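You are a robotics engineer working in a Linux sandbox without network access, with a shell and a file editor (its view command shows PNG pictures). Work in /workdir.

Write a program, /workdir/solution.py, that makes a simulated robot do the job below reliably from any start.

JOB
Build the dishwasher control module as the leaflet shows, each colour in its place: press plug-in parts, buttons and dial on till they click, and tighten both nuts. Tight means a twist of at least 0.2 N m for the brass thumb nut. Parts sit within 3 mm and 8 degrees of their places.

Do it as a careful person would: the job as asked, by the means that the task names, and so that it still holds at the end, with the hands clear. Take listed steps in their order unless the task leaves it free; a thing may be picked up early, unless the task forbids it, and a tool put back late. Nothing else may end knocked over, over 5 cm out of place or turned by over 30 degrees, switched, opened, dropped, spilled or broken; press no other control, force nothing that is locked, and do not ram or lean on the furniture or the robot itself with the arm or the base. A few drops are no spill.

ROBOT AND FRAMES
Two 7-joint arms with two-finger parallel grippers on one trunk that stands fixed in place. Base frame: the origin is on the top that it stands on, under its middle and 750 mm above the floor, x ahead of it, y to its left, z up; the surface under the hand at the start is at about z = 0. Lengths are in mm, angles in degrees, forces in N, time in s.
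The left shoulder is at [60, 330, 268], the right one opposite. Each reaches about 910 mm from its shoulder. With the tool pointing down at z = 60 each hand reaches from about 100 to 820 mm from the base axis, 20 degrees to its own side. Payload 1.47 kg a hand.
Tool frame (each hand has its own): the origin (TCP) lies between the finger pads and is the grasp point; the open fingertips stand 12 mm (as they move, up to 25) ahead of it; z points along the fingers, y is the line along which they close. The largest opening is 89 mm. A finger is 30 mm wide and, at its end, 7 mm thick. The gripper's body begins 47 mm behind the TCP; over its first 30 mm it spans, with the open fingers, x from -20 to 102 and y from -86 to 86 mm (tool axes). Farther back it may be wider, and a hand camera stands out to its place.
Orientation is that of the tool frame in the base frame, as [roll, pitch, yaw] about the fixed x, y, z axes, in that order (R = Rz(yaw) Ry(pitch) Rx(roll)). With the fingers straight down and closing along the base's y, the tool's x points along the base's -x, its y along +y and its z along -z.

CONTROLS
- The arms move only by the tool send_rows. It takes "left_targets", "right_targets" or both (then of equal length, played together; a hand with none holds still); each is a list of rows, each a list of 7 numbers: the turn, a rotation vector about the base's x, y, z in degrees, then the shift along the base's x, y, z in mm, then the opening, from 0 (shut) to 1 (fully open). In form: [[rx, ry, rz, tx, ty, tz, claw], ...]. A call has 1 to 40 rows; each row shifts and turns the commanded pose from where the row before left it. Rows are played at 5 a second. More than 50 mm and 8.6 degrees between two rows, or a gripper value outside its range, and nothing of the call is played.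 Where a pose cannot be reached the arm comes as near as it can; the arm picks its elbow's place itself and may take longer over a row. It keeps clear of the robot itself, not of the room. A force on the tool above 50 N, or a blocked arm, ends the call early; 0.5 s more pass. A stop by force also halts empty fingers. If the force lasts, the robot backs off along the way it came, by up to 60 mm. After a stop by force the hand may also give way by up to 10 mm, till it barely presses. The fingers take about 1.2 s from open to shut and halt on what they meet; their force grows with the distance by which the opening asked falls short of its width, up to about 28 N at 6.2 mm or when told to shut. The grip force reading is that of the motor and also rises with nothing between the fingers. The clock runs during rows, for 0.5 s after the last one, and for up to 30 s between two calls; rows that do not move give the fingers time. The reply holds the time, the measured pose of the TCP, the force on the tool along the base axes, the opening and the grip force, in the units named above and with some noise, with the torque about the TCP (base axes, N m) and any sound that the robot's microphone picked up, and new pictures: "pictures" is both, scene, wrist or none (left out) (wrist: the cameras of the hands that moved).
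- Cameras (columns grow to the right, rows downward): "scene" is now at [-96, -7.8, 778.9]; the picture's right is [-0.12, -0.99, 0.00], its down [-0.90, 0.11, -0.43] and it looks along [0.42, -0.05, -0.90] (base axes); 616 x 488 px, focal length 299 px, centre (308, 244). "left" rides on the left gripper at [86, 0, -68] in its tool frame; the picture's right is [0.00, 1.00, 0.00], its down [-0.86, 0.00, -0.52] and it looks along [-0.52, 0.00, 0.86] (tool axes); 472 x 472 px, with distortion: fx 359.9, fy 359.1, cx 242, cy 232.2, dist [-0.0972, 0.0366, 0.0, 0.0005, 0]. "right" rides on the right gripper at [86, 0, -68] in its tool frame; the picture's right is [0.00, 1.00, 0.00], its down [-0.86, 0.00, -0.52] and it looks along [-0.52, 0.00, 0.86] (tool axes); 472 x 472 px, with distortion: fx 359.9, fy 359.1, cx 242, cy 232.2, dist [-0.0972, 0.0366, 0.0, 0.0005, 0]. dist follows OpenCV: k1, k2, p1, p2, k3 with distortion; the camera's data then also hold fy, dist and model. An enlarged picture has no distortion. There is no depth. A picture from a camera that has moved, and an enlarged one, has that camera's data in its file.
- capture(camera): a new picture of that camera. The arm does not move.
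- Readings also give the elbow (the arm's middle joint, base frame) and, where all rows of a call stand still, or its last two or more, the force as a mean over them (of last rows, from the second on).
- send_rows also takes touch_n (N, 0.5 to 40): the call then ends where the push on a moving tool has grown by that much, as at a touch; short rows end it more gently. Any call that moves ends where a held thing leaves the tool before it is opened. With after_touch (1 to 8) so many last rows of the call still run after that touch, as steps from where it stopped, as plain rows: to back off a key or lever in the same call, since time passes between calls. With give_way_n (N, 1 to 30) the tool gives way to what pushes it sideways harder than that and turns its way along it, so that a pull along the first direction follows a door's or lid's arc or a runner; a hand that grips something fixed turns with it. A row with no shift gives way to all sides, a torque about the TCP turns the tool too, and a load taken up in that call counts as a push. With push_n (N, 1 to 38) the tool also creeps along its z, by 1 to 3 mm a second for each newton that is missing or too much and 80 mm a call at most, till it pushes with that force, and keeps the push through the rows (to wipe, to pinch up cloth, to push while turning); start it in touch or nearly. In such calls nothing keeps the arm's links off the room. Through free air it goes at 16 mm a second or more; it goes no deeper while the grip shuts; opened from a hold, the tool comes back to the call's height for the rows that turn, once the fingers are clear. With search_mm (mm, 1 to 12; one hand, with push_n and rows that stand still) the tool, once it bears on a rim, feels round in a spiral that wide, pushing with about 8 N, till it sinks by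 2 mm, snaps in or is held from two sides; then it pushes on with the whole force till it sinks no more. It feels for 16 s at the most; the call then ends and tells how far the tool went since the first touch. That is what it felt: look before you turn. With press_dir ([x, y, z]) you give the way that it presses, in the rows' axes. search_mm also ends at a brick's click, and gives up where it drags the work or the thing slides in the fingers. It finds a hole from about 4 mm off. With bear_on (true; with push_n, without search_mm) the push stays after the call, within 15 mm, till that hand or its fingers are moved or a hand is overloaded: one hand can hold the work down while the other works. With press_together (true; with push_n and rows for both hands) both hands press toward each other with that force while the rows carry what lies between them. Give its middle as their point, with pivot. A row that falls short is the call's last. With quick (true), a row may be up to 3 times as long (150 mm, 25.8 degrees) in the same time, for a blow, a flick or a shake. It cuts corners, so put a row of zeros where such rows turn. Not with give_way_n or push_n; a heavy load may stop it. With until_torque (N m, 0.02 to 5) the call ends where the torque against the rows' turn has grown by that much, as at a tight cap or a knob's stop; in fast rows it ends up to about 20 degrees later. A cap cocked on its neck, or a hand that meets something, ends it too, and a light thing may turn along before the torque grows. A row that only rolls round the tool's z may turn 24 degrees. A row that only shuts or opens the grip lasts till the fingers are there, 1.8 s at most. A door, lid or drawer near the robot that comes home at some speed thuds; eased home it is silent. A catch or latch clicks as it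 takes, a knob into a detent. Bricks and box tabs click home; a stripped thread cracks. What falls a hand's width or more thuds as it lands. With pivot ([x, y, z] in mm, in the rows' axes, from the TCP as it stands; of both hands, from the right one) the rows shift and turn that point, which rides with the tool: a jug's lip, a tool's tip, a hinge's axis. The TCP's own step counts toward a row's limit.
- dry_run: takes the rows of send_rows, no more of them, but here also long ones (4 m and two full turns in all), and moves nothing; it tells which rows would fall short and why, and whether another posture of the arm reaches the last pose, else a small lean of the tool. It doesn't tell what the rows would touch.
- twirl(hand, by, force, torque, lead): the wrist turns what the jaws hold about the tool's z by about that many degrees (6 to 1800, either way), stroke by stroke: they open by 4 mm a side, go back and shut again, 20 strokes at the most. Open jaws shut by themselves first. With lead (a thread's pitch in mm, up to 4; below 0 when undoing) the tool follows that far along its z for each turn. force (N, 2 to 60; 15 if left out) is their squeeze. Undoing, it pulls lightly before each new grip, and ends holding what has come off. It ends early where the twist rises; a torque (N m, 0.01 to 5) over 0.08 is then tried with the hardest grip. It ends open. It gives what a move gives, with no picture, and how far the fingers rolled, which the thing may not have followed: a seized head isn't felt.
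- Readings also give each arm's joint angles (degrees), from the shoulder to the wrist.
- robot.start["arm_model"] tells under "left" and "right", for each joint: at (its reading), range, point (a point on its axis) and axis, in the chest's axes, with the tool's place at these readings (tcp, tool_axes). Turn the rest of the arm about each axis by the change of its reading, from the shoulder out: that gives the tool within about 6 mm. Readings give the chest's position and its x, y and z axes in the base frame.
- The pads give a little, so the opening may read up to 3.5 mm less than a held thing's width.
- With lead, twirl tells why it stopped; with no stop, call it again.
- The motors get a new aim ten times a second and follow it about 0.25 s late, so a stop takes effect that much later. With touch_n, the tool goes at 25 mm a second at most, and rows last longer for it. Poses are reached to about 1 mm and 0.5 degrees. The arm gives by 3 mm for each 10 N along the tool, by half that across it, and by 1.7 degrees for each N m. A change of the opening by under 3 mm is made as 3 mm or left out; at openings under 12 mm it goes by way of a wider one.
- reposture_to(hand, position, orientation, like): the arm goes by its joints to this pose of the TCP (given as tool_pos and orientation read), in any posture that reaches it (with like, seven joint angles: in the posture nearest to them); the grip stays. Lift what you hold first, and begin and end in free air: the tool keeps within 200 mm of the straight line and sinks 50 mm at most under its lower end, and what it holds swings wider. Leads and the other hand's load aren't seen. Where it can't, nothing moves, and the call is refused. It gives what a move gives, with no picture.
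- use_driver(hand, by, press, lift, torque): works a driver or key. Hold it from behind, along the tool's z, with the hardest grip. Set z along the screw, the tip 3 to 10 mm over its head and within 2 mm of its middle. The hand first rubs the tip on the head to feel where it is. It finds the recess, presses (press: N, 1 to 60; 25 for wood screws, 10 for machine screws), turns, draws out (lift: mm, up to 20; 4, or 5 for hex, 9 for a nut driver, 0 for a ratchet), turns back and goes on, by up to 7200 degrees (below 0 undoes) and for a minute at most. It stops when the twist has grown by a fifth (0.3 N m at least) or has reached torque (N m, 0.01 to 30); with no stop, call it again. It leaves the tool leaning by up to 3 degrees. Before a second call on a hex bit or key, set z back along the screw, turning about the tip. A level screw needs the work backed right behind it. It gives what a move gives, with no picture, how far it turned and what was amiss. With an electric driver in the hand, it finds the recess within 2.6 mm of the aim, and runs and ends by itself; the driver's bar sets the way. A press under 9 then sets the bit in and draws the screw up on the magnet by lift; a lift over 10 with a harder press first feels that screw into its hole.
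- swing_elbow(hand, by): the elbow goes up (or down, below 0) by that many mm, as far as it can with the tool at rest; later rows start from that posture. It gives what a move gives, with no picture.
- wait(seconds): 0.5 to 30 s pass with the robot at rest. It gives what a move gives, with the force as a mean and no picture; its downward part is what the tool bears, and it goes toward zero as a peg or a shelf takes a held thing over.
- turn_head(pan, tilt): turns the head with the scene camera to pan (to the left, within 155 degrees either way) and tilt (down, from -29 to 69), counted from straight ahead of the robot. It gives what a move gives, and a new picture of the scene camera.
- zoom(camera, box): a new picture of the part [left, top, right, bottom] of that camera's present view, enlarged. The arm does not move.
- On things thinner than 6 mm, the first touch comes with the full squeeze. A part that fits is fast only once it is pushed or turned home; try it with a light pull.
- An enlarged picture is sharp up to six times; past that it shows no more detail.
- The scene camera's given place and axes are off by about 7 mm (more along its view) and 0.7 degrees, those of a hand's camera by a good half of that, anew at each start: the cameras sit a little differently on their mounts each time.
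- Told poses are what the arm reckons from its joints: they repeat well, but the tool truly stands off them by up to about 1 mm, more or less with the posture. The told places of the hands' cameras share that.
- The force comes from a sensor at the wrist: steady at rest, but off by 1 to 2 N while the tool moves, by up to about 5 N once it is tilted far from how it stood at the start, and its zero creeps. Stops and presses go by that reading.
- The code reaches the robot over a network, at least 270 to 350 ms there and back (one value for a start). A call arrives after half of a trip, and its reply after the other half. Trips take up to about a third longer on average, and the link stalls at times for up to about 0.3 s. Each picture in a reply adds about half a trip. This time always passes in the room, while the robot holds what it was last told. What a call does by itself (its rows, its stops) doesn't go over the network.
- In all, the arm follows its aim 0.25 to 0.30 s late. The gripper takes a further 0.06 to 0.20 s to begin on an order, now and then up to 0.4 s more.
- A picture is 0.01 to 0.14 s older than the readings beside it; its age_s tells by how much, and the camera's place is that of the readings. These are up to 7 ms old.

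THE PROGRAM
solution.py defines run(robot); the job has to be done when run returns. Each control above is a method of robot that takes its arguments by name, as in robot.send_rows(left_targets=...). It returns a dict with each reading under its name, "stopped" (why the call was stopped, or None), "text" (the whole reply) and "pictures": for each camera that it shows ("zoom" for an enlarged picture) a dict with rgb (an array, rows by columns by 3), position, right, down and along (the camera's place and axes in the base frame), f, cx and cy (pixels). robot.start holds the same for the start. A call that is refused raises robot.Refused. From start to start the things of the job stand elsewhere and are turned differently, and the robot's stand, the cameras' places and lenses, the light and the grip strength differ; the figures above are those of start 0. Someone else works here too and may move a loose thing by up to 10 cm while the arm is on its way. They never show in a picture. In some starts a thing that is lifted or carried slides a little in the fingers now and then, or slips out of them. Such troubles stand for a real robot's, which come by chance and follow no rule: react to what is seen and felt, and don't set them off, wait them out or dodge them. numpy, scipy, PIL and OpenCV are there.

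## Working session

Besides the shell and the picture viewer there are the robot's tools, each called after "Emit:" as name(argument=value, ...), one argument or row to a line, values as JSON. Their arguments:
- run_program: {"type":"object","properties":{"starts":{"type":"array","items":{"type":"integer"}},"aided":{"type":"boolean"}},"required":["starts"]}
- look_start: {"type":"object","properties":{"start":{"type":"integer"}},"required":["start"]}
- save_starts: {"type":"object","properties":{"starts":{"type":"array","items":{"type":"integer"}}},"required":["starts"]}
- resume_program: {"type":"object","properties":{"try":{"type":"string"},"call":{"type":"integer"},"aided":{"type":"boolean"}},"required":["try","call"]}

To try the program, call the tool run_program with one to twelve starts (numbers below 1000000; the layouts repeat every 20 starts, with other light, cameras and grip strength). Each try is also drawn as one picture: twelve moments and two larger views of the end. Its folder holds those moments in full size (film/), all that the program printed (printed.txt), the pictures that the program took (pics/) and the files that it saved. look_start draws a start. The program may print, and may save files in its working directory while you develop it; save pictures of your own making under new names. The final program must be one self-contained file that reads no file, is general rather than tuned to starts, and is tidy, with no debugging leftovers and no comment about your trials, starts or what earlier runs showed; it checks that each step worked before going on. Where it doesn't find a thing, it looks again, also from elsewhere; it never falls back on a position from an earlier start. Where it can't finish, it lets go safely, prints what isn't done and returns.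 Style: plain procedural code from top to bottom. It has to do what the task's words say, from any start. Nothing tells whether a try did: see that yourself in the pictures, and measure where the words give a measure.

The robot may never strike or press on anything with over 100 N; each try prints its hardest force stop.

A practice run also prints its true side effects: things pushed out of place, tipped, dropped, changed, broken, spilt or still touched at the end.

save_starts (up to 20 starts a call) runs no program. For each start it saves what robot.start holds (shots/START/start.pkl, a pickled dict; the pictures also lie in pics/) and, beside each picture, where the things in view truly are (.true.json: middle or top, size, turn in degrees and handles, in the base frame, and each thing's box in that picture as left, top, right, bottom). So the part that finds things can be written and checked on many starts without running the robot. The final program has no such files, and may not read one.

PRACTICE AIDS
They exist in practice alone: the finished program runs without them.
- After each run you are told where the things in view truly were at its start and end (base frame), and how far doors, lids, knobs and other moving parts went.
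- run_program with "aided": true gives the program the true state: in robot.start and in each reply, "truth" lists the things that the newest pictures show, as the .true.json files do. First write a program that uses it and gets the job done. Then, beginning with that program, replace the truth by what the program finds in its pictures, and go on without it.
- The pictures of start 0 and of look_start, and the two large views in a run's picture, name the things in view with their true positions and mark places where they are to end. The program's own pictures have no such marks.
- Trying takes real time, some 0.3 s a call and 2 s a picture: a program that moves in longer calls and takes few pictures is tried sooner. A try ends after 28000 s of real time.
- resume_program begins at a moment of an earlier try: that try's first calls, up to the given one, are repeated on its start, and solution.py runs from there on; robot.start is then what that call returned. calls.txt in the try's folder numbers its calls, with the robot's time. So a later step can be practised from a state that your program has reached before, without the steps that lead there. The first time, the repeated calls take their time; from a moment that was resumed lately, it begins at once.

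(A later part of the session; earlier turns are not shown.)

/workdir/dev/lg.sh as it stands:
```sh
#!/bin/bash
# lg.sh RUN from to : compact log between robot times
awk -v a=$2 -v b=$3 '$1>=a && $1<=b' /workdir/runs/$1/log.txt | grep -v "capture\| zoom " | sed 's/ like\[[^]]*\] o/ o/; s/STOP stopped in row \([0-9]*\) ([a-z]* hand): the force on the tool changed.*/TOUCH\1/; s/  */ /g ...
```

Emit:
run_program(
  starts=[40,42,43,44,47,49,51,53,54,55,56,57],
)

```text
start 40: the program ran to its end; ended at 1700 s after 911 calls; force stops 0; side effects: none; picture: runs/022_start40/film.png
truly, at the start (base frame, mm): control housing middle [261.0, -117.0, 30.0], turned 144.0 degrees; green circuit board middle [251.0, 290.0, 30.0], turned -90.0 degrees; control fascia middle [276.0, -477.0, 29.0], turned -88.0 degrees; plug-in relay middle [421.0, 462.0, 8.0], turned 74.0 degrees; plug-in relay middle [349.0, 342.0, 19.0], turned -90.0 degrees; plug-in relay middle [349.0, 290.0, 19.0], turned -90.0 degrees; round board fuse middle [344.0, 224.0, 14.0], turned -179.0 degrees; round board fuse middle [349.0, 186.0, 17.0], turned -90.0 degrees; timer display middle [364.0, 474.0, 11.0], turned -47.0 degrees; board buzzer middle [397.0, 320.0, 17.0], turned -90.0 degrees; white coding plug middle [397.0, 182.0, 17.0], turned -90.0 degrees; yellow coding plug middle [399.0, 239.0, 14.0], turned 139.0 degrees; brass thumb nut middle [420.0, -376.0, 16.0], turned -88.0 degrees; brass thumb nut middle [377.0, -441.0, 16.0], turned -90.0 degrees; blue button cap middle [384.0, -600.0, 15.0], turned 21.0 degrees; white button cap middle [362.0, -305.0, 7.0], turned 177.0 degrees
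truly, at the end (base frame, mm): control housing middle [261.0, -117.0, 30.0], turned 144.0 degrees; green circuit board middle [260.0, -117.0, 40.0], turned 144.0 degrees; control fascia middle [261.0, -117.0, 45.0], turned 144.0 degrees; plug-in relay middle [239.0, -153.0, 33.0], turned -36.0 degrees; plug-in relay middle [267.0, -173.0, 33.0], turned 144.0 degrees; round board fuse middle [298.0, -144.0, 31.0], turned 33.0 degrees; round board fuse middle [322.0, -161.0, 31.0], turned -125.0 degrees; timer display middle [251.0, -58.0, 33.0], turned 144.0 degrees; board buzzer middle [221.0, -89.0, 31.0], turned -155.0 degrees; white coding plug middle [210.0, -132.0, 31.0], turned 144.0 degrees; blue coding plug middle [189.0, -117.0, 31.0], turned -36.0 degrees; yellow coding plug middle [168.0, -102.0, 31.0], turned -36.0 degrees; brass thumb nut middle [343.0, -188.0, 57.0], turned -69.0 degrees; brass thumb nut middle [167.0, -63.0, 57.0], turned -24.0 degrees; blue button cap middle [358.0, -136.0, 57.0], turned 76.0 degrees; white button cap middle [335.0, -119.0, 57.0], turned -98.0 degrees
785 Setback: the fingers didn't get hold of the white plug
1700 The module is built.

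start 42: the program ran to its end; ended at 1844 s after 961 calls; force stops 0; side effects: none; picture: runs/022_start42/film.png
truly, at the start (base frame, mm): control housing middle [247.0, -158.0, 30.0], turned -175.0 degrees; green circuit board middle [251.0, 290.0, 30.0], turned -90.0 degrees; control fascia middle [274.0, -471.0, 29.0], turned -93.0 degrees; plug-in relay middle [349.0, 394.0, 19.0], turned -90.0 degrees; plug-in relay middle [397.0, 359.0, 16.0], turned -48.0 degrees; plug-in relay middle [356.0, 282.0, 16.0], turned -155.0 degrees; round board fuse middle [349.0, 238.0, 17.0], turned -90.0 degrees; round board fuse middle [365.0, 173.0, 14.0], turned 161.0 degrees; timer display middle [321.0, 477.0, 11.0], turned -83.0 degrees; board buzzer middle [397.0, 320.0, 17.0], turned -90.0 degrees; white coding plug middle [397.0, 182.0, 17.0], turned -90.0 degrees; blue coding plug middle [475.0, 312.0, 6.0], turned 163.0 degrees; yellow coding plug middle [397.0, 226.0, 17.0], turned -90.0 degrees; brass thumb nut middle [425.0, -432.0, 16.0], turned 85.0 degrees; brass thumb nut middle [426.0, -479.0, 16.0], turned 0.0 degrees; green button cap middle [427.0, -283.0, 7.0], turned 135.0 degrees
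truly, at the end (base frame, mm): control housing middle [266.0, -137.0, 30.0], turned -176.0 degrees; green circuit board middle [265.0, -136.0, 40.0], turned -176.0 degrees; control fascia middle [265.0, -136.0, 45.0], turned -176.0 degrees; plug-in relay middle [340.0, -173.0, 33.0], turned -176.0 degrees; plug-in relay middle [272.0, -178.0, 33.0], turned 4.0 degrees; plug-in relay middle [306.0, -175.0, 33.0], turned -176.0 degrees; round board fuse middle [341.0, -131.0, 31.0], turned -131.0 degrees; round board fuse middle [311.0, -133.0, 31.0], turned 18.0 degrees; timer display middle [220.0, -97.0, 33.0], turned -176.0 degrees; board buzzer middle [217.0, -139.0, 31.0], turned -117.0 degrees; yellow coding plug middle [184.0, -184.0, 31.0], turned -176.0 degrees; brass thumb nut middle [374.0, -139.0, 57.0], turned -53.0 degrees; brass thumb nut middle [159.0, -154.0, 57.0], turned 85.0 degrees; blue button cap middle [352.0, -88.0, 57.0], turned 0.0 degrees; white button cap middle [324.0, -90.0, 57.0], turned -65.0 degrees; red button cap middle [296.0, -92.0, 57.0], turned 42.0 degrees
truly, parts that move: spray bottle trigger turns from 0 (shut) to 20 (open) degrees: -0 at the start, -0 to -0 on the way, -0 at the end
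422 Setback: the fingers didn't get hold of the relay
1844 The module is built.

start 43: the program ran to its end; ended at 1396 s after 731 calls; force stops 0; side effects: none; picture: runs/022_start43/film.png
truly, at the start (base frame, mm): control housing middle [218.0, -85.0, 30.0], turned -93.0 degrees; green circuit board middle [251.0, 290.0, 30.0], turned -90.0 degrees; control fascia middle [259.0, -455.0, 29.0], turned -90.0 degrees; plug-in relay middle [314.0, 463.0, 8.0], turned 164.0 degrees; plug-in relay middle [349.0, 342.0, 19.0], turned -90.0 degrees; plug-in relay middle [477.0, 303.0, 8.0], turned -97.0 degrees; round board fuse middle [333.0, 252.0, 14.0], turned 28.0 degrees; round board fuse middle [371.0, 198.0, 14.0], turned 118.0 degrees; timer display middle [386.0, 381.0, 19.0], turned 83.0 degrees; board buzzer middle [397.0, 320.0, 17.0], turned -90.0 degrees; white coding plug middle [379.0, 173.0, 14.0], turned -178.0 degrees; blue coding plug middle [143.0, 271.0, 6.0], turned -146.0 degrees; yellow coding plug middle [346.0, 171.0, 14.0], turned -162.0 degrees; brass thumb nut middle [428.0, -231.0, 8.0], turned 119.0 degrees; brass thumb nut middle [404.0, -329.0, 16.0], turned -87.0 degrees; blue button cap middle [399.0, -480.0, 15.0], turned -176.0 degrees
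truly, at the end (base frame, mm): control housing middle [218.0, -85.0, 30.0], turned -93.0 degrees; green circuit board middle [218.0, -84.0, 40.0], turned -93.0 degrees; control fascia middle [259.0, -455.0, 29.0], turned -90.0 degrees; plug-in relay middle [262.0, -49.0, 33.0], turned 87.0 degrees; plug-in relay middle [264.0, -15.0, 33.0], turned -94.0 degrees; plug-in relay middle [260.0, -83.0, 33.0], turned 87.0 degrees; round board fuse middle [222.0, -9.0, 31.0], turned -137.0 degrees; round board fuse middle [220.0, -39.0, 31.0], turned 129.0 degrees; timer display middle [174.0, -124.0, 33.0], turned -93.0 degrees; board buzzer middle [215.0, -132.0, 31.0], turned -153.0 degrees; white coding plug middle [379.0, -80.0, 9.0], turned -180.0 degrees; blue coding plug middle [143.0, 271.0, 6.0], turned -146.0 degrees; yellow coding plug middle [346.0, 171.0, 14.0], turned -162.0 degrees; brass thumb nut middle [428.0, -231.0, 8.0], turned 119.0 degrees; brass thumb nut middle [404.0, -329.0, 16.0], turned -87.0 degrees; blue button cap middle [399.0, -480.0, 15.0], turned -176.0 degrees
339 Setback: the fingers didn't get hold of the relay
503 Setback: the left hand found no way
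878 Setback: the white plug slipped out of the fingers
1084 Setback: the seat of the white plug can't be reached
1108 Setback: the seat of the white plug can't be reached
1133 Setback: the seat of the white plug can't be reached
1158 Setback: the seat of the white plug can't be reached
1183 Setback: the seat of the white plug can't be reached
1207 Setback: the seat of the white plug can't be reached
1232 Setback: the seat of the white plug can't be reached
1257 Setback: the seat of the white plug can't be reached
1281 Setback: the seat of the white plug can't be reached
1306 Setback: the seat of the white plug can't be reached
1330 Setback: the seat of the white plug can't be reached
1354 Setback: the seat of the white plug can't be reached
1379 Setback: the seat of the white plug can't be reached
1396 Not done: the white plug isn't fitted; the blue plug isn't fitted; the yellow plug isn't fitted; the fascia isn't fitted; the nut isn't fitted; the nut isn't fitted; the blue cap isn't fitted; the white cap isn't fitted; the red cap isn't fitted; the green cap isn't fitted; the dial isn't fitted

start 44: the program ran to its end; ended at 1524 s after 792 calls; force stops 0; side effects: none; picture: runs/022_start44/film.png
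truly, at the start (base frame, mm): control housing middle [170.0, 59.0, 30.0], turned 77.0 degrees; green circuit board middle [201.0, 440.0, 30.0], turned -90.0 degrees; control fascia middle [220.0, -324.0, 29.0], turned -92.0 degrees; plug-in relay middle [282.0, 624.0, 8.0], turned 126.0 degrees; plug-in relay middle [299.0, 492.0, 19.0], turned -90.0 degrees; plug-in relay middle [299.0, 440.0, 19.0], turned -90.0 degrees; round board fuse middle [299.0, 388.0, 17.0], turned -90.0 degrees; round board fuse middle [299.0, 336.0, 17.0], turned -90.0 degrees; timer display middle [315.0, 546.0, 19.0], turned -45.0 degrees; board buzzer middle [347.0, 470.0, 17.0], turned -90.0 degrees; white coding plug middle [367.0, 338.0, 14.0], turned 164.0 degrees; blue coding plug middle [429.0, 413.0, 6.0], turned -32.0 degrees; yellow coding plug middle [347.0, 376.0, 17.0], turned -90.0 degrees; brass thumb nut middle [329.0, -252.0, 16.0], turned -66.0 degrees; blue button cap middle [324.0, -406.0, 15.0], turned -92.0 degrees; red button cap middle [325.0, -354.0, 15.0], turned -92.0 degrees
truly, at the end (base frame, mm): control housing middle [170.0, 60.0, 30.0], turned 78.0 degrees; green circuit board middle [170.0, 59.0, 40.0], turned 78.0 degrees; control fascia middle [170.0, 60.0, 45.0], turned 78.0 degrees; timer display middle [220.0, 91.0, 33.0], turned -102.0 degrees; brass thumb nut middle [183.0, 167.0, 57.0], turned -81.0 degrees; brass thumb nut middle [137.0, -44.0, 57.0], turned -5.0 degrees; white button cap middle [198.0, -11.0, 57.0], turned -131.0 degrees; red button cap middle [204.0, 17.0, 57.0], turned -45.0 degrees; green button cap middle [210.0, 44.0, 57.0], turned -30.0 degrees; cycle dial middle [231.0, 140.0, 60.0], turned 0.0 degrees;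 relay parts board middle [255.0, 440.0, 6.0], turned -90.0 degrees
1524 The module is built.

start 47: the program ran to its end; ended at 1687 s after 890 calls; force stops 0; side effects: none; picture: runs/022_start47/film.png
truly, at the start (base frame, mm): control housing middle [219.0, -116.0, 30.0], turned 170.0 degrees; green circuit board middle [251.0, 290.0, 30.0], turned -90.0 degrees; control fascia middle [259.0, -455.0, 29.0], turned -90.0 degrees; plug-in relay middle [310.0, 462.0, 8.0], turned 138.0 degrees; plug-in relay middle [349.0, 342.0, 19.0], turned -90.0 degrees; plug-in relay middle [490.0, 280.0, 8.0], turned 76.0 degrees; round board fuse middle [341.0, 180.0, 14.0], turned -32.0 degrees; round board fuse middle [370.0, 195.0, 14.0], turned 23.0 degrees; timer display middle [403.0, 484.0, 11.0], turned -60.0 degrees; board buzzer middle [397.0, 320.0, 17.0], turned -90.0 degrees; white coding plug middle [360.0, 223.0, 14.0], turned -12.0 degrees; blue coding plug middle [397.0, 270.0, 17.0], turned -90.0 degrees; yellow coding plug middle [397.0, 226.0, 17.0], turned -90.0 degrees; brass thumb nut middle [358.0, -384.0, 16.0], turned 178.0 degrees; brass thumb nut middle [416.0, -305.0, 10.0], turned -148.0 degrees; white button cap middle [435.0, -256.0, 7.0], turned -58.0 degrees
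truly, at the end (base frame, mm): control housing middle [219.0, -115.0, 30.0], turned 170.0 degrees; green circuit board middle [219.0, -114.0, 40.0], turned 170.0 degrees; control fascia middle [220.0, -115.0, 45.0], turned 170.0 degrees; plug-in relay middle [249.0, -162.0, 33.0], turned -10.0 degrees; plug-in relay middle [216.0, -156.0, 33.0], turned -10.0 degrees; round board fuse middle [264.0, -122.0, 31.0], turned -71.0 degrees; round board fuse middle [294.0, -127.0, 31.0], turned 19.0 degrees; timer display middle [185.0, -66.0, 33.0], turned 170.0 degrees; board buzzer middle [172.0, -106.0, 31.0], turned -160.0 degrees; white coding plug middle [180.0, -150.0, 31.0], turned -11.0 degrees; blue coding plug middle [155.0, -146.0, 31.0], turned 170.0 degrees; yellow coding plug middle [129.0, -141.0, 31.0], turned 170.0 degrees; brass thumb nut middle [324.0, -144.0, 57.0], turned -152.0 degrees; brass thumb nut middle [111.0, -106.0, 57.0], turned -169.0 degrees; blue button cap middle [315.0, -88.0, 57.0], turned -10.0 degrees; white button cap middle [287.0, -84.0, 57.0], turned -68.0 degrees
539 Setback: the fuse isn't where it was
1687 The module is built.

start 49: the program ran to its end; ended at 1735 s after 930 calls; force stops 0; side effects: none; picture: runs/022_start49/film.png
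truly, at the start (base frame, mm): control housing middle [182.0, -88.0, 30.0], turned -75.0 degrees; green circuit board middle [201.0, 340.0, 30.0], turned -90.0 degrees; control fascia middle [233.0, -412.0, 29.0], turned -87.0 degrees; plug-in relay middle [441.0, 312.0, 8.0], turned -167.0 degrees; timer display middle [370.0, 532.0, 11.0], turned 130.0 degrees; board buzzer middle [347.0, 370.0, 17.0], turned -90.0 degrees; white coding plug middle [328.0, 247.0, 14.0], turned -19.0 degrees; yellow coding plug middle [357.0, 261.0, 14.0], turned -67.0 degrees; brass thumb nut middle [375.0, -201.0, 8.0], turned 22.0 degrees; control module leaflet middle [536.0, -5.0, 133.0], turned -88.0 degrees; dish sponge middle [592.0, 322.0, 16.0]; relay parts board middle [255.0, 340.0, 6.0], turned -90.0 degrees; spray bottle middle [536.0, -289.0, 135.0], turned 31.0 degrees
truly, at the end (base frame, mm): control housing middle [190.0, -71.0, 30.0], turned -75.0 degrees; green circuit board middle [190.0, -72.0, 40.0], turned -75.0 degrees; control fascia middle [190.0, -71.0, 45.0], turned -75.0 degrees; timer display middle [160.0, -123.0, 33.0], turned 104.0 degrees; brass thumb nut middle [173.0, 36.0, 57.0], turned -127.0 degrees; brass thumb nut middle [227.0, -173.0, 57.0], turned 114.0 degrees; blue button cap middle [127.0, 5.0, 57.0], turned 7.0 degrees; white button cap middle [134.0, -22.0, 57.0], turned -27.0 degrees; red button cap middle [141.0, -49.0, 57.0], turned 178.0 degrees; green button cap middle [148.0, -76.0, 57.0], turned 138.0 degrees; cycle dial middle [173.0, -171.0, 60.0], turned -42.0 degrees; fascia parts board middle [279.0, -410.0, 6.0], turned -87.0 degrees
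truly, parts that move: spray bottle trigger turns from 0 (shut) to 20 (open) degrees: -0 at the start, -0 to -0 on the way, -0 at the end; pizza box lid turns from 90 (shut) to 0 (open) degrees: 0 at the start, 0 to 0 on the way, 0 at the end; pizza box lid flap turns from 90 (shut) to 0 (open) degrees: 0 at the start, 0 to 0 on the way, 0 at the end
1374 Setback: the fingers didn't get hold of the blue cap
1735 The module is built.

start 51: the program ran to its end; ended at 2541 s after 1346 calls; force stops 0; side effects: spray was pushed out of place; picture: runs/022_start51/film.png
truly, at the start (base frame, mm): control housing middle [245.0, -110.0, 30.0], turned -5.0 degrees; green circuit board middle [251.0, 290.0, 30.0], turned -90.0 degrees; control fascia middle [274.0, -449.0, 29.0], turned -90.0 degrees; timer display middle [397.0, 386.0, 19.0], turned -90.0 degrees; blue coding plug middle [492.0, 261.0, 6.0], turned 23.0 degrees; brass thumb nut middle [372.0, -270.0, 8.0], turned -76.0 degrees; brass thumb nut middle [433.0, -449.0, 16.0], turned 149.0 degrees; white button cap middle [425.0, -388.0, 15.0], turned 13.0 degrees; green button cap middle [425.0, -328.0, 15.0], turned 59.0 degrees; cycle dial middle [418.0, -549.0, 17.0], turned -90.0 degrees; dish sponge middle [578.0, 263.0, 16.0]; control module leaflet middle [555.0, -19.0, 133.0], turned -94.0 degrees; relay parts board middle [305.0, 290.0, 6.0], turned -90.0 degrees; spray bottle middle [594.0, -332.0, 135.0], turned 12.0 degrees
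truly, at the end (base frame, mm): control housing middle [245.0, -110.0, 30.0], turned -5.0 degrees; green circuit board middle [245.0, -110.0, 40.0], turned -5.0 degrees; control fascia middle [245.0, -110.0, 45.0], turned -5.0 degrees; timer display middle [283.0, -156.0, 33.0], turned 175.0 degrees; brass thumb nut middle [353.0, -110.0, 57.0], turned 120.0 degrees; brass thumb nut middle [138.0, -90.0, 57.0], turned -94.0 degrees; blue button cap middle [152.0, -143.0, 57.0], turned 138.0 degrees; white button cap middle [180.0, -146.0, 57.0], turned 66.0 degrees; red button cap middle [208.0, -149.0, 57.0], turned 28.0 degrees; green button cap middle [236.0, -151.0, 57.0], turned -77.0 degrees; cycle dial middle [320.0, -410.0, 17.0], turned 26.0 degrees; fascia parts board middle [320.0, -449.0, 6.0], turned -90.0 degrees
truly, parts that move: spray bottle trigger turns from 0 (shut) to 20 (open) degrees: -0 at the start, -0 to -0 on the way, -0 at the end
1208 Setback: the nut slipped out of the fingers
1681 Setback: the green cap slipped out of the fingers
1914 Setback: the dial slipped out of the fingers
2070 Setback: the dial slipped out of the fingers
2193 Setback: the seat of the dial can't be reached
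2219 Setback: the seat of the dial can't be reached
2244 Setback: the seat of the dial can't be reached
2271 Setback: the seat of the dial can't be reached
2297 Setback: the seat of the dial can't be reached
2322 Setback: the seat of the dial can't be reached
2347 Setback: the seat of the dial can't be reached
2373 Setback: the seat of the dial can't be reached
2399 Setback: the seat of the dial can't be reached
2424 Setback: the seat of the dial can't be reached
2450 Setback: the seat of the dial can't be reached
2476 Setback: the seat of the dial can't be reached
2501 Setback: the seat of the dial can't be reached
2527 Setback: the seat of the dial can't be reached
2540 Not done: the dial isn't fitted

start 53: the program ran to its end; ended at 2023 s after 1038 calls; force stops 0; side effects: none; picture: runs/022_start53/film.png
truly, at the start (base frame, mm): control housing middle [211.0, -96.0, 30.0], turned 81.0 degrees; green circuit board middle [251.0, 290.0, 30.0], turned -90.0 degrees; control fascia middle [285.0, -461.0, 29.0], turned -88.0 degrees; plug-in relay middle [361.0, 476.0, 8.0], turned 36.0 degrees; plug-in relay middle [349.0, 342.0, 19.0], turned -90.0 degrees; plug-in relay middle [511.0, 318.0, 8.0], turned -95.0 degrees; round board fuse middle [349.0, 238.0, 17.0], turned -90.0 degrees; round board fuse middle [390.0, 186.0, 14.0], turned 116.0 degrees; timer display middle [397.0, 386.0, 19.0], turned -90.0 degrees; board buzzer middle [397.0, 320.0, 17.0], turned -90.0 degrees; white coding plug middle [418.0, 180.0, 14.0], turned -172.0 degrees; blue coding plug middle [513.0, 263.0, 6.0], turned -26.0 degrees; yellow coding plug middle [397.0, 226.0, 17.0], turned -90.0 degrees; brass thumb nut middle [428.0, -237.0,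 8.0], turned -157.0 degrees; brass thumb nut middle [423.0, -283.0, 8.0], turned -1.0 degrees; blue button cap middle [387.0, -575.0, 15.0], turned -97.0 degrees
truly, at the end (base frame, mm): control housing middle [225.0, -88.0, 30.0], turned 80.0 degrees; green circuit board middle [224.0, -88.0, 40.0], turned 80.0 degrees; control fascia middle [226.0, -87.0, 45.0], turned 80.0 degrees; timer display middle [273.0, -54.0, 33.0], turned -100.0 degrees; brass thumb nut middle [197.0, -192.0, 57.0], turned -51.0 degrees; brass thumb nut middle [233.0, 20.0, 57.0], turned 135.0 degrees; blue button cap middle [251.0, -184.0, 57.0], turned -17.0 degrees; white button cap middle [255.0, -156.0, 57.0], turned 100.0 degrees; red button cap middle [260.0, -129.0, 57.0], turned -38.0 degrees; green button cap middle [265.0, -101.0, 57.0], turned 82.0 degrees; cycle dial middle [281.0, -5.0, 60.0], turned -5.0 degrees; fascia parts board middle [331.0, -460.0, 6.0], turned -88.0 degrees
559 Setback: the fuse isn't where it was
1376 Setback: the fingers didn't get hold of the nut
1797 Setback: the green cap slipped out of the fingers
2022 The module is built.

start 54: the program ran to its end; ended at 1678 s after 885 calls; force stops 0; side effects: none; picture: runs/022_start54/film.png
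truly, at the start (base frame, mm): control housing middle [177.0, 38.0, 30.0], turned 99.0 degrees; green circuit board middle [201.0, 440.0, 30.0], turned -90.0 degrees; control fascia middle [225.0, -305.0, 29.0], turned -86.0 degrees; plug-in relay middle [336.0, 615.0, 8.0], turned -135.0 degrees; plug-in relay middle [299.0, 492.0, 19.0], turned -90.0 degrees; plug-in relay middle [316.0, 425.0, 16.0], turned 75.0 degrees; round board fuse middle [301.0, 374.0, 14.0], turned -50.0 degrees; round board fuse middle [354.0, 403.0, 14.0], turned 180.0 degrees; timer display middle [347.0, 536.0, 19.0], turned -90.0 degrees; board buzzer middle [347.0, 470.0, 17.0], turned -90.0 degrees; white coding plug middle [314.0, 340.0, 14.0], turned -6.0 degrees; blue coding plug middle [484.0, 413.0, 6.0], turned -114.0 degrees; yellow coding plug middle [347.0, 376.0, 17.0], turned -90.0 degrees; control module leaflet middle [551.0, 87.0, 133.0], turned -91.0 degrees; spray bottle middle [578.0, -187.0, 135.0], turned -16.0 degrees; relay parts board middle [255.0, 440.0, 6.0], turned -90.0 degrees
truly, at the end (base frame, mm): control housing middle [177.0, 39.0, 30.0], turned 99.0 degrees; green circuit board middle [177.0, 38.0, 40.0], turned 99.0 degrees; control fascia middle [177.0, 40.0, 45.0], turned 99.0 degrees; plug-in relay middle [136.0, 28.0, 33.0], turned 99.0 degrees; plug-in relay middle [147.0, -39.0, 33.0], turned 99.0 degrees; plug-in relay middle [141.0, -6.0, 33.0], turned 99.0 degrees; round board fuse middle [189.0, -37.0, 31.0], turned -154.0 degrees; round board fuse middle [184.0, -7.0, 31.0], turned -159.0 degrees; timer display middle [211.0, 87.0, 33.0], turned 99.0 degrees; board buzzer middle [169.0, 86.0, 31.0], turned 175.0 degrees; white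 coding plug middle [130.0, 63.0, 31.0], turned 99.0 degrees; blue coding plug middle [126.0, 89.0, 31.0], turned 100.0 degrees; yellow coding plug middle [122.0, 115.0, 31.0], turned -81.0 degrees; brass thumb nut middle [149.0, 144.0, 57.0], turned -4.0 degrees; blue button cap middle [233.0, -44.0, 57.0], turned -16.0 degrees; red button cap middle [224.0, 12.0, 57.0], turned -51.0 degrees
truly, parts that move: pizza box lid turns from 90 (shut) to 0 (open) degrees: 0 at the start, 0 to 0 on the way, 0 at the end; pizza box lid flap turns from 90 (shut) to 0 (open) degrees: 0 at the start, 0 to 0 on the way, 0 at the end; spray bottle trigger turns from 0 (shut) to 20 (open) degrees: -0 at the start, -0 to -0 on the way, -0 at the end
982 Setback: the right hand found no way
1677 The module is built.

start 55: the program ran to its end; ended at 1915 s after 996 calls; force stops 0; side effects: none; picture: runs/022_start55/film.png
truly, at the start (base frame, mm): control housing middle [200.0, -141.0, 30.0], turned -170.0 degrees; green circuit board middle [201.0, 240.0, 30.0], turned -90.0 degrees; control fascia middle [209.0, -505.0, 29.0], turned -90.0 degrees; plug-in relay middle [319.0, 428.0, 8.0], turned -160.0 degrees; plug-in relay middle [300.0, 303.0, 16.0], turned 56.0 degrees; plug-in relay middle [299.0, 240.0, 19.0], turned -90.0 degrees; timer display middle [347.0, 336.0, 19.0], turned -90.0 degrees; board buzzer middle [347.0, 270.0, 17.0], turned -90.0 degrees; blue coding plug middle [421.0, 257.0, 6.0], turned 83.0 degrees; yellow coding plug middle [347.0, 176.0, 17.0], turned -90.0 degrees; brass thumb nut middle [353.0, -286.0, 8.0], turned 36.0 degrees; brass thumb nut middle [363.0, -431.0, 16.0], turned -178.0 degrees; blue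 button cap middle [411.0, -540.0, 9.0], turned 82.0 degrees; white button cap middle [315.0, -427.0, 15.0], turned -90.0 degrees; red button cap middle [310.0, -630.0, 15.0], turned -84.0 degrees; green button cap middle [331.0, -338.0, 7.0], turned 34.0 degrees
truly, at the end (base frame, mm): control housing middle [200.0, -141.0, 30.0], turned -170.0 degrees; green circuit board middle [199.0, -142.0, 40.0], turned -170.0 degrees; control fascia middle [209.0, -505.0, 29.0], turned -90.0 degrees; plug-in relay middle [244.0, -177.0, 33.0], turned 10.0 degrees; plug-in relay middle [300.0, 303.0, 16.0], turned 56.0 degrees; plug-in relay middle [277.0, -171.0, 33.0], turned -170.0 degrees; round board fuse middle [299.0, 188.0, 17.0], turned -90.0 degrees; round board fuse middle [335.0, 203.0, 14.0], turned 90.0 degrees; timer display middle [347.0, 336.0, 19.0], turned -90.0 degrees; board buzzer middle [347.0, 270.0, 17.0], turned -90.0 degrees; white coding plug middle [319.0, 163.0, 14.0], turned -173.0 degrees; blue coding plug middle [421.0, 257.0, 6.0], turned 83.0 degrees; yellow coding plug middle [347.0, 176.0, 17.0], turned -90.0 degrees; brass thumb nut middle [353.0, -286.0, 8.0], turned 36.0 degrees; brass thumb nut middle [363.0, -431.0, 16.0], turned -178.0 degrees; blue button cap middle [411.0, -540.0, 9.0], turned 82.0 degrees
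328 Setback: the board didn't go down over the studs
516 Setback: the relay isn't where it was
591 Setback: the relay isn't where it was
662 Setback: the relay isn't where it was
848 Setback: the relay isn't where it was
923 Setback: the relay isn't where it was
992 Setback: the relay isn't where it was
1058 Setback: the relay isn't where it was
1130 Setback: the relay isn't where it was
1202 Setback: the relay isn't where it was
1270 Setback: the relay isn't where it was
1342 Setback: the relay isn't where it was
1412 Setback: the relay isn't where it was
1497 Setback: the relay isn't where it was
1570 Setback: the relay isn't where it was
1638 Setback: the relay isn't where it was
1704 Setback: the relay isn't where it was
1774 Setback: the relay isn't where it was
1838 Setback: the relay isn't where it was
1908 Setback: the relay isn't where it was
1915 Not done: the relay isn't fitted; the fuse isn't fitted; the fuse isn't fitted; the buzzer isn't fitted; the display isn't fitted; the white plug isn't fitted; the blue plug isn't fitted; the yellow plug isn't fitted; the fascia isn't fitted; the nut isn't fitted; the nut isn't fitted; the blue cap isn't fitted; the white cap isn't fitted; the red cap isn't fitted; the green cap isn't fitted; the dial isn't fitted

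start 56: the program ran to its end; ended at 2015 s after 1058 calls; force stops 0; side effects: none; picture: runs/022_start56/film.png
truly, at the start (base frame, mm): control housing middle [222.0, -108.0, 30.0], turned -23.0 degrees; green circuit board middle [251.0, 290.0, 30.0], turned -90.0 degrees; control fascia middle [259.0, -455.0, 29.0], turned -90.0 degrees; plug-in relay middle [319.0, 466.0, 8.0], turned 84.0 degrees; plug-in relay middle [349.0, 342.0, 19.0], turned -90.0 degrees; plug-in relay middle [414.0, 266.0, 16.0], turned -96.0 degrees; round board fuse middle [349.0, 238.0, 17.0], turned -90.0 degrees; round board fuse middle [349.0, 186.0, 17.0], turned -90.0 degrees; timer display middle [365.0, 479.0, 11.0], turned -114.0 degrees; board buzzer middle [415.0, 321.0, 17.0], turned 4.0 degrees; white coding plug middle [415.0, 185.0, 14.0], turned 169.0 degrees; blue coding plug middle [487.0, 258.0, 6.0], turned -179.0 degrees; yellow coding plug middle [383.0, 219.0, 14.0], turned -128.0 degrees; brass thumb nut middle [404.0, -338.0, 16.0], turned -24.0 degrees; brass thumb nut middle [421.0, -257.0, 8.0], turned -65.0 degrees; blue button cap middle [387.0, -629.0, 9.0], turned 16.0 degrees
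truly, at the end (base frame, mm): control housing middle [222.0, -108.0, 30.0], turned -23.0 degrees; green circuit board middle [222.0, -107.0, 40.0], turned -23.0 degrees; control fascia middle [221.0, -108.0, 45.0], turned -23.0 degrees; plug-in relay middle [203.0, -54.0, 33.0], turned -24.0 degrees; plug-in relay middle [172.0, -40.0, 33.0], turned 157.0 degrees; plug-in relay middle [234.0, -67.0, 33.0], turned -23.0 degrees; round board fuse middle [179.0, -89.0, 31.0], turned -144.0 degrees; round board fuse middle [152.0, -77.0, 31.0], turned -144.0 degrees; timer display middle [244.0, -162.0, 33.0], turned 157.0 degrees; board buzzer middle [266.0, -126.0, 31.0], turned -63.0 degrees; white coding plug middle [267.0, -81.0, 31.0], turned 157.0 degrees; blue coding plug middle [291.0, -91.0, 31.0], turned 157.0 degrees; yellow coding plug middle [315.0, -102.0, 31.0], turned 157.0 degrees; brass thumb nut middle [126.0, -56.0, 57.0], turned 128.0 degrees; brass thumb nut middle [325.0, -141.0, 57.0], turned -34.0 degrees; blue button cap middle [122.0, -111.0, 57.0], turned 174.0 degrees
899 Setback: the white plug isn't where it was
996 Setback: the fingers didn't get hold of the white plug
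1285 Setback: the seat of the yellow plug can't be reached
2015 The module is built.

start 57: the program ran to its end; ended at 1473 s after 742 calls; force stops 0; side effects: none; picture: runs/022_start57/film.png
truly, at the start (base frame, mm): control housing middle [244.0, -103.0, 30.0], turned -38.0 degrees; green circuit board middle [251.0, 290.0, 30.0], turned -90.0 degrees; control fascia middle [263.0, -451.0, 29.0], turned -92.0 degrees; plug-in relay middle [356.0, 469.0, 8.0], turned -49.0 degrees; plug-in relay middle [349.0, 342.0, 19.0], turned -90.0 degrees; plug-in relay middle [349.0, 290.0, 19.0], turned -90.0 degrees; round board fuse middle [349.0, 238.0, 17.0], turned -90.0 degrees; round board fuse middle [349.0, 186.0, 17.0], turned -90.0 degrees; timer display middle [417.0, 474.0, 11.0], turned -167.0 degrees; board buzzer middle [397.0, 320.0, 17.0], turned -90.0 degrees; white coding plug middle [397.0, 182.0, 17.0], turned -90.0 degrees; blue coding plug middle [488.0, 280.0, 6.0], turned -174.0 degrees; yellow coding plug middle [397.0, 226.0, 17.0], turned -90.0 degrees; cycle dial middle [373.0, -524.0, 17.0], turned 168.0 degrees; control module leaflet middle [584.0, -64.0, 133.0], turned -91.0 degrees; relay parts board middle [305.0, 290.0, 6.0], turned -90.0 degrees
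truly, at the end (base frame, mm): control housing middle [244.0, -103.0, 30.0], turned -38.0 degrees; green circuit board middle [244.0, -103.0, 40.0], turned -38.0 degrees; control fascia middle [244.0, -102.0, 45.0], turned -38.0 degrees; timer display middle [251.0, -162.0, 33.0], turned 143.0 degrees; brass thumb nut middle [335.0, -161.0, 57.0], turned 70.0 degrees; red button cap middle [191.0, -115.0, 57.0], turned -9.0 degrees; green button cap middle [213.0, -132.0, 57.0], turned -24.0 degrees; cycle dial middle [291.0, -192.0, 60.0], turned -124.0 degrees; fascia parts board middle [309.0, -453.0, 6.0], turned -92.0 degrees
1473 The module is built.
```

```bash
cd /workdir; dev/lg.sh 022_start43 855 1112 170 | grep -v "identify.*None\|surety\| repo .*t\(28\|36\|27\|35\)\.\|fit_from" | cut -c1-190 | awk 'NR<=75'
```

```text
 856.9 #404 l repo 0 [275. 30.3 131.7] az-0 t-2.5 j[ 55. -12. -2. 148. 6. 42. 47.] o 26.0 
 859.0 #405 l repo 0 [376.6 185.2 123.7] az93 t-10.2 j[ 22. -17. -2. 154. 14. 39. 102.] o 26.0 
 859.0 identify [378. 173.] -> white plug q0.87 [378.6 173.2 14.5] yaw-178.3 lean90.8
 859.0 plan_grip white plug cost 1.0 left tip gap5 [378.2 185. 36.7] az92 t-10.0
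 861.3 #407 l send 1 [376.7 184.7 124.1] az93 t-9.9 F[0.3, -0.6, 0.7] o 26.0 
 862.9 #408 l send 4 [378.2 185.6 68.1] az92 t-9.9 F[0.2, -0.4, 0.9] o 26.0 
 865.3 #409 l send 7 {touch_n: 4} [378.8 185.1 43. ] az92 t-10.4 F[0.3, 0.0, 0.4] o 26.0 
 867.0 #410 l send 4 {touch_n: 4} [377.6 184.4 36.9] az92 t-9.9 F[0.1, -0.1, 0.7] o 26.0 
 868.7 #411 l send 1 [377.6 184.4 37. ] az92 t-9.9 F[0.3, -0.3, 1.1] o 14.1 
 870.3 #412 l send 4 {touch_n: 9} [377.5 184.5 47.3] az92 t-9.9 F[0.3, -0.5, 0.7] o 14.1 
 872.2 #413 l send 5 [377.7 184.7 121.6] az92 t-9.9 F[0.2, -0.5, 0.5] o 14.1 
 872.2 plan_setting_down cost 4.8 [380. 50.9 32.6] az90 t66.0
 875.5 #414 l repo 0 [290. 50.5 118.2] az90 t66.0 j[ 71. 38. -6. 97. -21. 107. 160.] o 14.1 
 876.8 #415 l repo 0 [380.7 50.8 117.4] az90 t66.0 j[ 73. 46. -20. 86. -21. 106. 147.] o 14.1 
 877.7 #416 send_rows EXC Setback the white plug slipped out of the fingers {}
 877.7 at [[379.7 50.8 105.2] az90 t65.9] stopped in row 1 (left hand): the held thing left the tool; the commanded pose is now the measured one thud
 877.7 PRINT Setback: the white plug slipped out of the fingers
 877.7 == ROUND (white plug, 32, 42, 22)
 880.7 #417 l send 8 [379.4 50.9 259.8] az90 t65.9 F[-0.2, -0.3, 1.2] Tz-0.05 o 0.0 
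 883.9 #418 l repo 0 [320.1 165.4 259.6] az0 t-0.1 j[ 32. -33. 0. 142. 0. 72. 32.] o 0.0 
 886.8 #419 l repo 0 [230. 660. 340.4] az60 t0.1 j[-65. -21. 2. 119. 1. 82. -3.] o 0.0 
 891.4 #421 r send 1 [ 465.1 -660.1 329.2] az0 t35.9 F[-0.2, 0.3, 0.2] Tz-0.04 o 88.7 
 908.6 #433 r repo 0 [ 229.8 -660.1 340.2] az-60 t-0.1 j[-65. -21. 2. 119. 1. 82. -4.] o 88.7 
 915.8 #435 l send 1 [464.9 -0.3 329.3] az0 t36.1 F[0.4, -0.4, 1.3] Tz0.04 o 88.7 
 928.4 find_large unit [218.2 -87.1 -0.6] yaw-92.4 lean0.0
 928.4 find_large fascia [ 259. -455.7 8.6] yaw-89.9 lean0.0
 944.5 #447 l repo 0 [ 195. -128. 244.2] az241 t14.9 j[ 70. -6. -1. 124. 14. 53. -58.] o 88.7 
 982.3 #474 l repo 0 [ 262.1 -102.1 244.6] az-19 t15.2 j[ 60. -6. 9. 124. -13. 53. 57.] o 88.7 
 982.3 find_on_unit white plug [(np.float64(0.45), [ 258.2 -118.4 27.3] yaw-3.3 lean98.2)]
 995.6 identify [370 134] -> white plug q0.67 [368. 135.1 6. ] yaw5.3 lean90.5
 995.6 take_stock missing [] doubtful [(white plug, array([ 258.2, -118.4, 27.3]))]
 995.6 plan_grip white plug cost 27.7 left move gap5 [368.6 129.2 26.8] az95 t0.0
 999.6 #489 l repo 0 [368.8 129.3 111.5] az95 t-0.1 j[ 34. -8. -1. 147. 0. 41. 128.] o 88.7 
 999.6 identify [368. 135.] -> white plug q0.81 [367.7 135.5 6.2] yaw6.8 lean90.7
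 999.6 plan_grip white plug cost 26.5 left move gap5 [368.4 129.5 26.9] az97 t0.0
 1002.7 #491 l send 1 [368.6 129.4 111.6] az95 t-0.1 F[0.5, -0.4, 1.2] o 23.9 
 1004.4 #492 l send 4 [368.6 129.4 58.8] az97 t0.2 F[0.5, -0.2, 0.7] o 23.9 
 1006.6 #493 l send 7 {touch_n: 4} [368.2 129.1 33. ] az97 t-0.2 F[0.3, 0.0, 1.0] o 23.9 
 1008.4 #494 l send 4 {touch_n: 4} [368.3 128.7 27.2] az97 t0.2 F[0.5, -0.8, 0.9] o 23.9 
 1009.9 #495 l send 1 [368.3 128.9 27.1] az97 t0.3 F[0.0, -0.4, 0.9] o 14.1 
 1011.5 #496 l send 4 {touch_n: 9} [368.3 128.9 37.3] az97 t0.3 F[0.0, -0.2, 0.8] o 14.1 
 1013.3 #497 l send 5 [368.7 129.2 112.7] az97 t0.3 F[0.2, -0.3, 0.9] o 14.1 
 1013.3 plan_setting_down cost 1.8 [380. 63.5 33.1] az90 t-0.0
 1014.9 #498 l repo 0 [379.8 63. 118.2] az90 t0.3 j[ 36. -0. 4. 137. -0. 44. 130.] o 14.1 
 1016.6 #499 l send 4 [380.5 64.5 62.8] az90 t-0.3 F[0.0, -0.1, 0.9] o 14.1 
 1019.2 #500 l send 9 {touch_n: 4} [379.3 63.3 33.7] az90 t0.0 F[0.3, 0.0, 0.6] o 14.1 
 1021.6 #501 l send 14 {touch_n: 2} [380.3 62.9 27.4] az90 t0.0 F[0.1, -0.4, 1.4] o 14.1 TOUCH8
 1023.1 #502 l send 1 [380.3 63. 27.3] az90 t-0.0 F[0.3, -0.1, 0.9] o 23.9 
 1025.0 #503 l send 5 [380.4 63.6 112.1] az90 t-0.1 F[0.2, -0.2, 0.6] o 23.9 
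 1025.0 == ROUND (white plug, 32, 42, 22)
 1025.0 plan_grip white plug cost 0.4 left tip gap5 [380.4 81.3 28.6] az90 t-10.0
 1026.7 #504 l send 3 [380.2 81.5 113.5] az90 t-9.8 F[0.2, -0.1, 1.0] o 23.9 
 1026.7 identify [380. 69.] -> white plug q0.82 [380. 69.4 6.1] yaw1.0 lean90.6
 1026.7 plan_grip white plug cost 0.1 left tip gap5 [379.8 81.3 28.5] az91 t-10.0
 1028.6 #506 l send 1 [380.3 81.2 113.6] az90 t-9.7 F[0.3, -0.4, 0.8] o 23.9 
 1030.3 #507 l send 4 [379.5 81.2 60.1] az91 t-10.2 F[0.4, -0.5, 1.1] o 23.9 
 1032.5 #508 l send 7 {touch_n: 4} [380.5 81.4 34.7] az91 t-10.2 F[0.4, -0.2, 0.6] o 23.9 
 1034.2 #509 l send 4 {touch_n: 4} [379.4 80.6 28.5] az91 t-9.8 F[0.3, -0.3, 0.9] o 23.9 
 1035.8 #510 l send 1 [379.5 80.6 27.9] az91 t-9.8 F[0.5, -0.4, 1.5] o 14.1 
 1037.5 #511 l send 4 {touch_n: 9} [379.6 80.9 38.1] az91 t-9.8 F[0.3, -0.1, 0.8] o 14.1 
 1039.4 #512 l send 5 [379.7 81.9 113.6] az91 t-9.8 F[0.4, -0.4, 0.9] o 14.1 
 1039.4 plan_setting_down cost 4.8 [380. 21.6 32.4] az90 t66.0
 1042.5 #513 l repo 0 [290.2 21.3 117.8] az90 t66.0 j[ 72. 42. -6. 89. -20. 111. 160.] o 14.1 
 1043.8 #514 l repo 0 [380.6 21.7 117.4] az90 t66.0 j[ 74. 52. -21. 77. -19. 110. 146.] o 14.1 
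 1045.5 #515 l send 4 [379.6 22.1 62.5] az90 t65.8 F[-0.4, 0.2, 1.6] Tz-0.06 o 14.1 
 1048.1 #516 l send 9 {touch_n: 4} [379.5 21. 31.9] az90 t65.9 F[-0.4, -0.2, 1.4] Tz-0.06 o 14.1 
 1050.6 #517 l send 13 {touch_n: 2} [379.4 20.9 27. ] az90 t66.4 F[-0.1, -0.2, 2.1] o 14.1 TOUCH8
 1052.1 #518 l send 1 [379.3 20.9 26.9] az90 t66.4 F[-0.1, -0.3, 1.5] o 23.9 
 1053.9 #519 l send 5 [379.4 20.9 111.4] az90 t66.3 F[-0.2, -0.4, 1.5] Tz-0.03 o 23.9 
 1053.9 == ROUND (white plug, 32, 42, 22)
 1053.9 plan_grip white plug cost 4.1 right fit gap5 [379.3 39.4 33.3] az179 t0.0
 1057.5 #520 l send 10 [379.1 21.5 320.3] az90 t66.3 F[-0.3, -0.1, 1.4] Tz-0.05 o 23.9 
 1059.9 #521 l repo 0 [304.5 340.1 329.4] az76 t2.6 j[ 7. -19. -1. 120. -8. 111. 80.] o 23.9 
 1062.5 #522 l repo 0 [229.5 660.5 340. ] az60 t-0.2 j[-64. -21. 1. 119. 0. 82. -3.] o 23.9 
 1062.5 plan_grip white plug cost 4.1 right fit gap5 [379.3 39.4 33.3] az179 t0.0
```

```bash
cd /workdir; dev/lg.sh 022_start55 225 665 170 | grep -v "identify.*None\|surety\| repo .*t\(28\|36\|27\|35\)\.\|fit_from\|dry ok\|seated_tool" | cut -c1-170 | grep "PRINT\|ROUND\|identify\|take_stock\|plan_grip\|push_n\|touch_n: 5\|find_large\|repo" | awk 'NR<=85'
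```

```text
 234.2 #94 r repo 0 [ 208.1 -187.8 244.3] az-80 t15.0 j[ 51. -47. 4. 151. -8. 86. 134.] o 88.8 
 234.2 plan_grip board cost 23.5 right fit gap8 [208.5 238.9 46.2] az0 t-15.0
 243.5 #97 r repo 0 [208.8 239.3 130.7] az0 t-14.9 j[71. 32. -1. 89. 16. 65. 62.] o 88.8 
 243.5 plan_grip board cost 22.6 right fit gap8 [208. 240.1 44.9] az0 t-15.2
 266.8 #106 r repo 0 [ 201. -148.5 138.8] az-80 t-14.6 j[ 4. -68. 39. 173. 52. 75. 85.] o 34.0 
 279.1 #110 r send 34 {touch_n: 5} [ 200.6 -148.4 102.3] az-81 t-16.6 F[0.2, -0.3, -1.6] o 34.0 
 287.5 #112 r send 33 {touch_n: 5} [ 200.6 -148.4 102.3] az-81 t-16.6 F[0.4, -0.3, -1.6] o 34.0 
 289.8 #114 r send 30 {push_n: 5} [ 200.6 -148.4 102.3] az-81 t-16.6 F[0.3, -0.3, -1.7] o 34.0 
 297.4 #115 r send 33 {touch_n: 5} [ 200.5 -148.3 101.6] az-81 t-16.6 F[0.1, -0.2, -1.8] o 34.0 
 299.4 #117 r send 30 {push_n: 5} [ 200.5 -148.3 101.6] az-81 t-16.6 F[0.1, -0.2, -1.7] o 34.0 
 306.8 #118 r send 32 {touch_n: 5} [ 200.5 -148.3 101.6] az-81 t-16.6 F[0.1, -0.2, -1.7] o 34.0 
 308.8 #120 r send 30 {push_n: 5} [ 200.5 -148.4 101.1] az-81 t-16.5 F[0.1, -0.1, -1.9] o 34.0 
 316.1 #121 r send 32 {touch_n: 5} [ 200.5 -148.4 101.2] az-81 t-16.6 F[0.2, -0.2, -2.0] o 34.0 
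 318.1 #123 r send 30 {push_n: 5} [ 201.3 -148.8 100.5] az-81 t-16.6 F[0.2, 0.1, -1.9] o 34.0 
 325.2 #124 r send 31 {touch_n: 5} [ 201.3 -148.8 100.4] az-81 t-16.6 F[0.2, 0.1, -1.9] o 34.0 
 328.3 PRINT Setback: the board didnt go down over the studs
 328.3 == ROUND (board, 0, 0, 18)
 332.2 #127 r repo 0 [208.9 238.6 141.6] az0 t-17.0 j[69. 32. 0. 88. 17. 68. 62.] o 34.0 
 347.6 #134 r repo 0 [ 294.5 -151. 294.3] az1 t5.4 j[ 26. -51. -1. 152. 18. 66. 19.] o 44.3 
 369.8 #148 r repo 0 [ 229.8 -659.8 339.9] az-60 t-0.2 j[-65. -21. 2. 119. 1. 82. -4.] o 88.8 
 388.1 find_large unit [ 200.2 -141.8 0.3] yaw-170.1 lean0.0
 388.1 find_large board [201.8 238.5 8.8] yaw-89.4 lean0.0
 388.1 find_large fascia [ 209.3 -506.7 9.7] yaw-89.6 lean0.0
 388.1 take_stock missing [] doubtful []
 388.1 plan_grip board cost 32.5 left fit gap8 [208.2 238.5 45.4] az1 t-15.0
 411.4 #161 l repo 0 [ 208.1 -188.9 244.5] az-80 t14.9 j[ 70. 2. 3. 116. 2. 47. -8.] o 88.8 
 411.4 plan_grip board cost 31.9 left fit gap8 [208.2 238.5 45.4] az1 t-15.0
 420.5 #164 l repo 0 [208. 25.6 186.9] az-39 t0.1 j[ 56. -24. 7. 148. 7. 55. 18.] o 88.8 
 422.2 #165 l repo 0 [207.7 238.5 130.3] az1 t-15.1 j[ 24. -45. 0. 169. 7. 70. 21.] o 88.8 
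 422.2 plan_grip board cost 31.7 left fit gap8 [207.6 239.3 44.4] az1 t-15.1
 444.3 #174 l repo 0 [204. 44.9 135.5] az-40 t-14.9 j[ 56. -10. 4. 143. 7. 62. 16.] o 34.0 
 446.3 #175 l repo 0 [ 200.6 -149.1 139.4] az-80 t-15.1 j[ 72. 22. 2. 101. -2. 72. -4.] o 34.0 
 457.8 #179 l send 35 {touch_n: 5} [ 200.5 -149.6 55.1] az-80 t-16.6 F[0.0, -0.4, -2.0] o 34.0 TOUCH33
 462.1 == ROUND (relay, -72, 42, 22)
 462.1 plan_grip relay cost 1.9 left fit gap5 [299.2 239.8 41.2] az-89 t0.0
 465.0 #183 l repo 0 [299.3 240.1 126.3] az-89 t0.3 j[ 21. -36. -1. 167. -0. 50. -68.] o 46.4 
 465.0 identify [299. 240.] -> relay q0.80 [299.5 239. 19.4] yaw91.3 lean0.8
 465.0 plan_grip relay cost 0.1 left fit gap5 [299.5 239. 41.6] az-89 t0.0
 481.1 #192 l repo 0 [288.9 33.9 133.7] az231 t-0.4 j[ 54. -10. -1. 145. -1. 46. -76.] o 16.0 
 483.0 #193 l repo 0 [ 278. -171.1 140.4] az190 t-1.0 j[ 64. 20. 3. 106. -2. 54. -102.] o 16.0 
 494.2 #199 l send 8 {push_n: 22} [ 276.3 -172.3 56.5] az190 t-0.9 F[-0.5, 2.4, 21.8] o 16.0 
 496.3 #200 l send 6 {push_n: 1} [ 275.6 -170.1 57.1] az190 t-0.7 F[1.1, -1.1, 2.7] o 16.0 
 508.8 #206 l send 10 {push_n: 31} [ 277.8 -172.8 68.5] az190 t-0.3 F[0.6, 1.0, 30.1] o 0.0 snap 
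 510.8 == ROUND (relay, -38, 42, 22)
 510.8 plan_grip relay cost 1.6 left tip gap5 [307.4 297.7 36.3] az-34 t-10.0
 514.1 #208 l repo 0 [290.3 67.6 126.9] az258 t-5.3 j[ 56. -10. -6. 145. -4. 51. -49.] o 0.0 
 516.2 #209 l repo 0 [307.1 297.9 121. ] az-33 t-9.7 j[ 10. -28. -0. 161. -4. 56. -20.] o 0.0 
 516.2 PRINT Setback: the relay isnt where it was
 516.2 == ROUND (relay, -38, 42, 22)
 523.3 #212 l repo 0 [229.8 660.1 340. ] az60 t-0.1 j[-64. -21. 2. 119. 0. 82. -3.] o 0.0 
 544.3 #225 r repo 0 [ 230.2 -660.1 339.4] az-60 t-0.1 j[-65. -21. 2. 119. 1. 82. -3.] o 88.8 
 565.6 find_large unit [ 198.9 -142.3 1.2] yaw-169.9 lean0.0
 565.6 find_large fascia [ 209.6 -506.3 8.3] yaw-89.7 lean0.0
 586.6 identify [298 302] -> relay q0.77 [298.7 303. 15.9] yaw56.1 lean89.7
 586.6 take_stock missing [] doubtful []
 586.6 plan_grip relay cost 0.9 left tip gap5 [306.9 297.5 36.3] az-34 t-10.0
 591.2 #241 l repo 0 [307.1 297.5 120.4] az-34 t-10.1 j[ 10. -28. 0. 160. -4. 57. -20.] o 88.4 
 591.2 PRINT Setback: the relay isnt where it was
 591.2 == ROUND (relay, -38, 42, 22)
 598.2 #244 l repo 0 [229.5 660.5 339.8] az60 t-0.0 j[-65. -21. 2. 119. 0. 82. -3.] o 88.4 
 618.0 #257 r repo 0 [ 230.2 -660.3 340. ] az-60 t-0.1 j[-66. -21. 2. 119. 1. 82. -4.] o 88.8 
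 637.8 find_large unit [ 199.5 -142.3 1.2] yaw-170.0 lean0.0
 637.8 find_large fascia [ 208.2 -505.7 6.8] yaw-89.7 lean0.0
 657.5 identify [300 302] -> relay q0.79 [299.4 303. 16.1] yaw56.4 lean88.8
 657.5 take_stock missing [] doubtful []
 657.5 plan_grip relay cost 0.8 left tip gap5 [307.5 297.6 36.4] az-34 t-10.0
 662.1 #272 l repo 0 [307.7 298.3 120.9] az-33 t-10.0 j[ 10. -28. -0. 161. -5. 57. -20.] o 88.4 
 662.1 PRINT Setback: the relay isnt where it was
 662.1 == ROUND (relay, -38, 42, 22)
```

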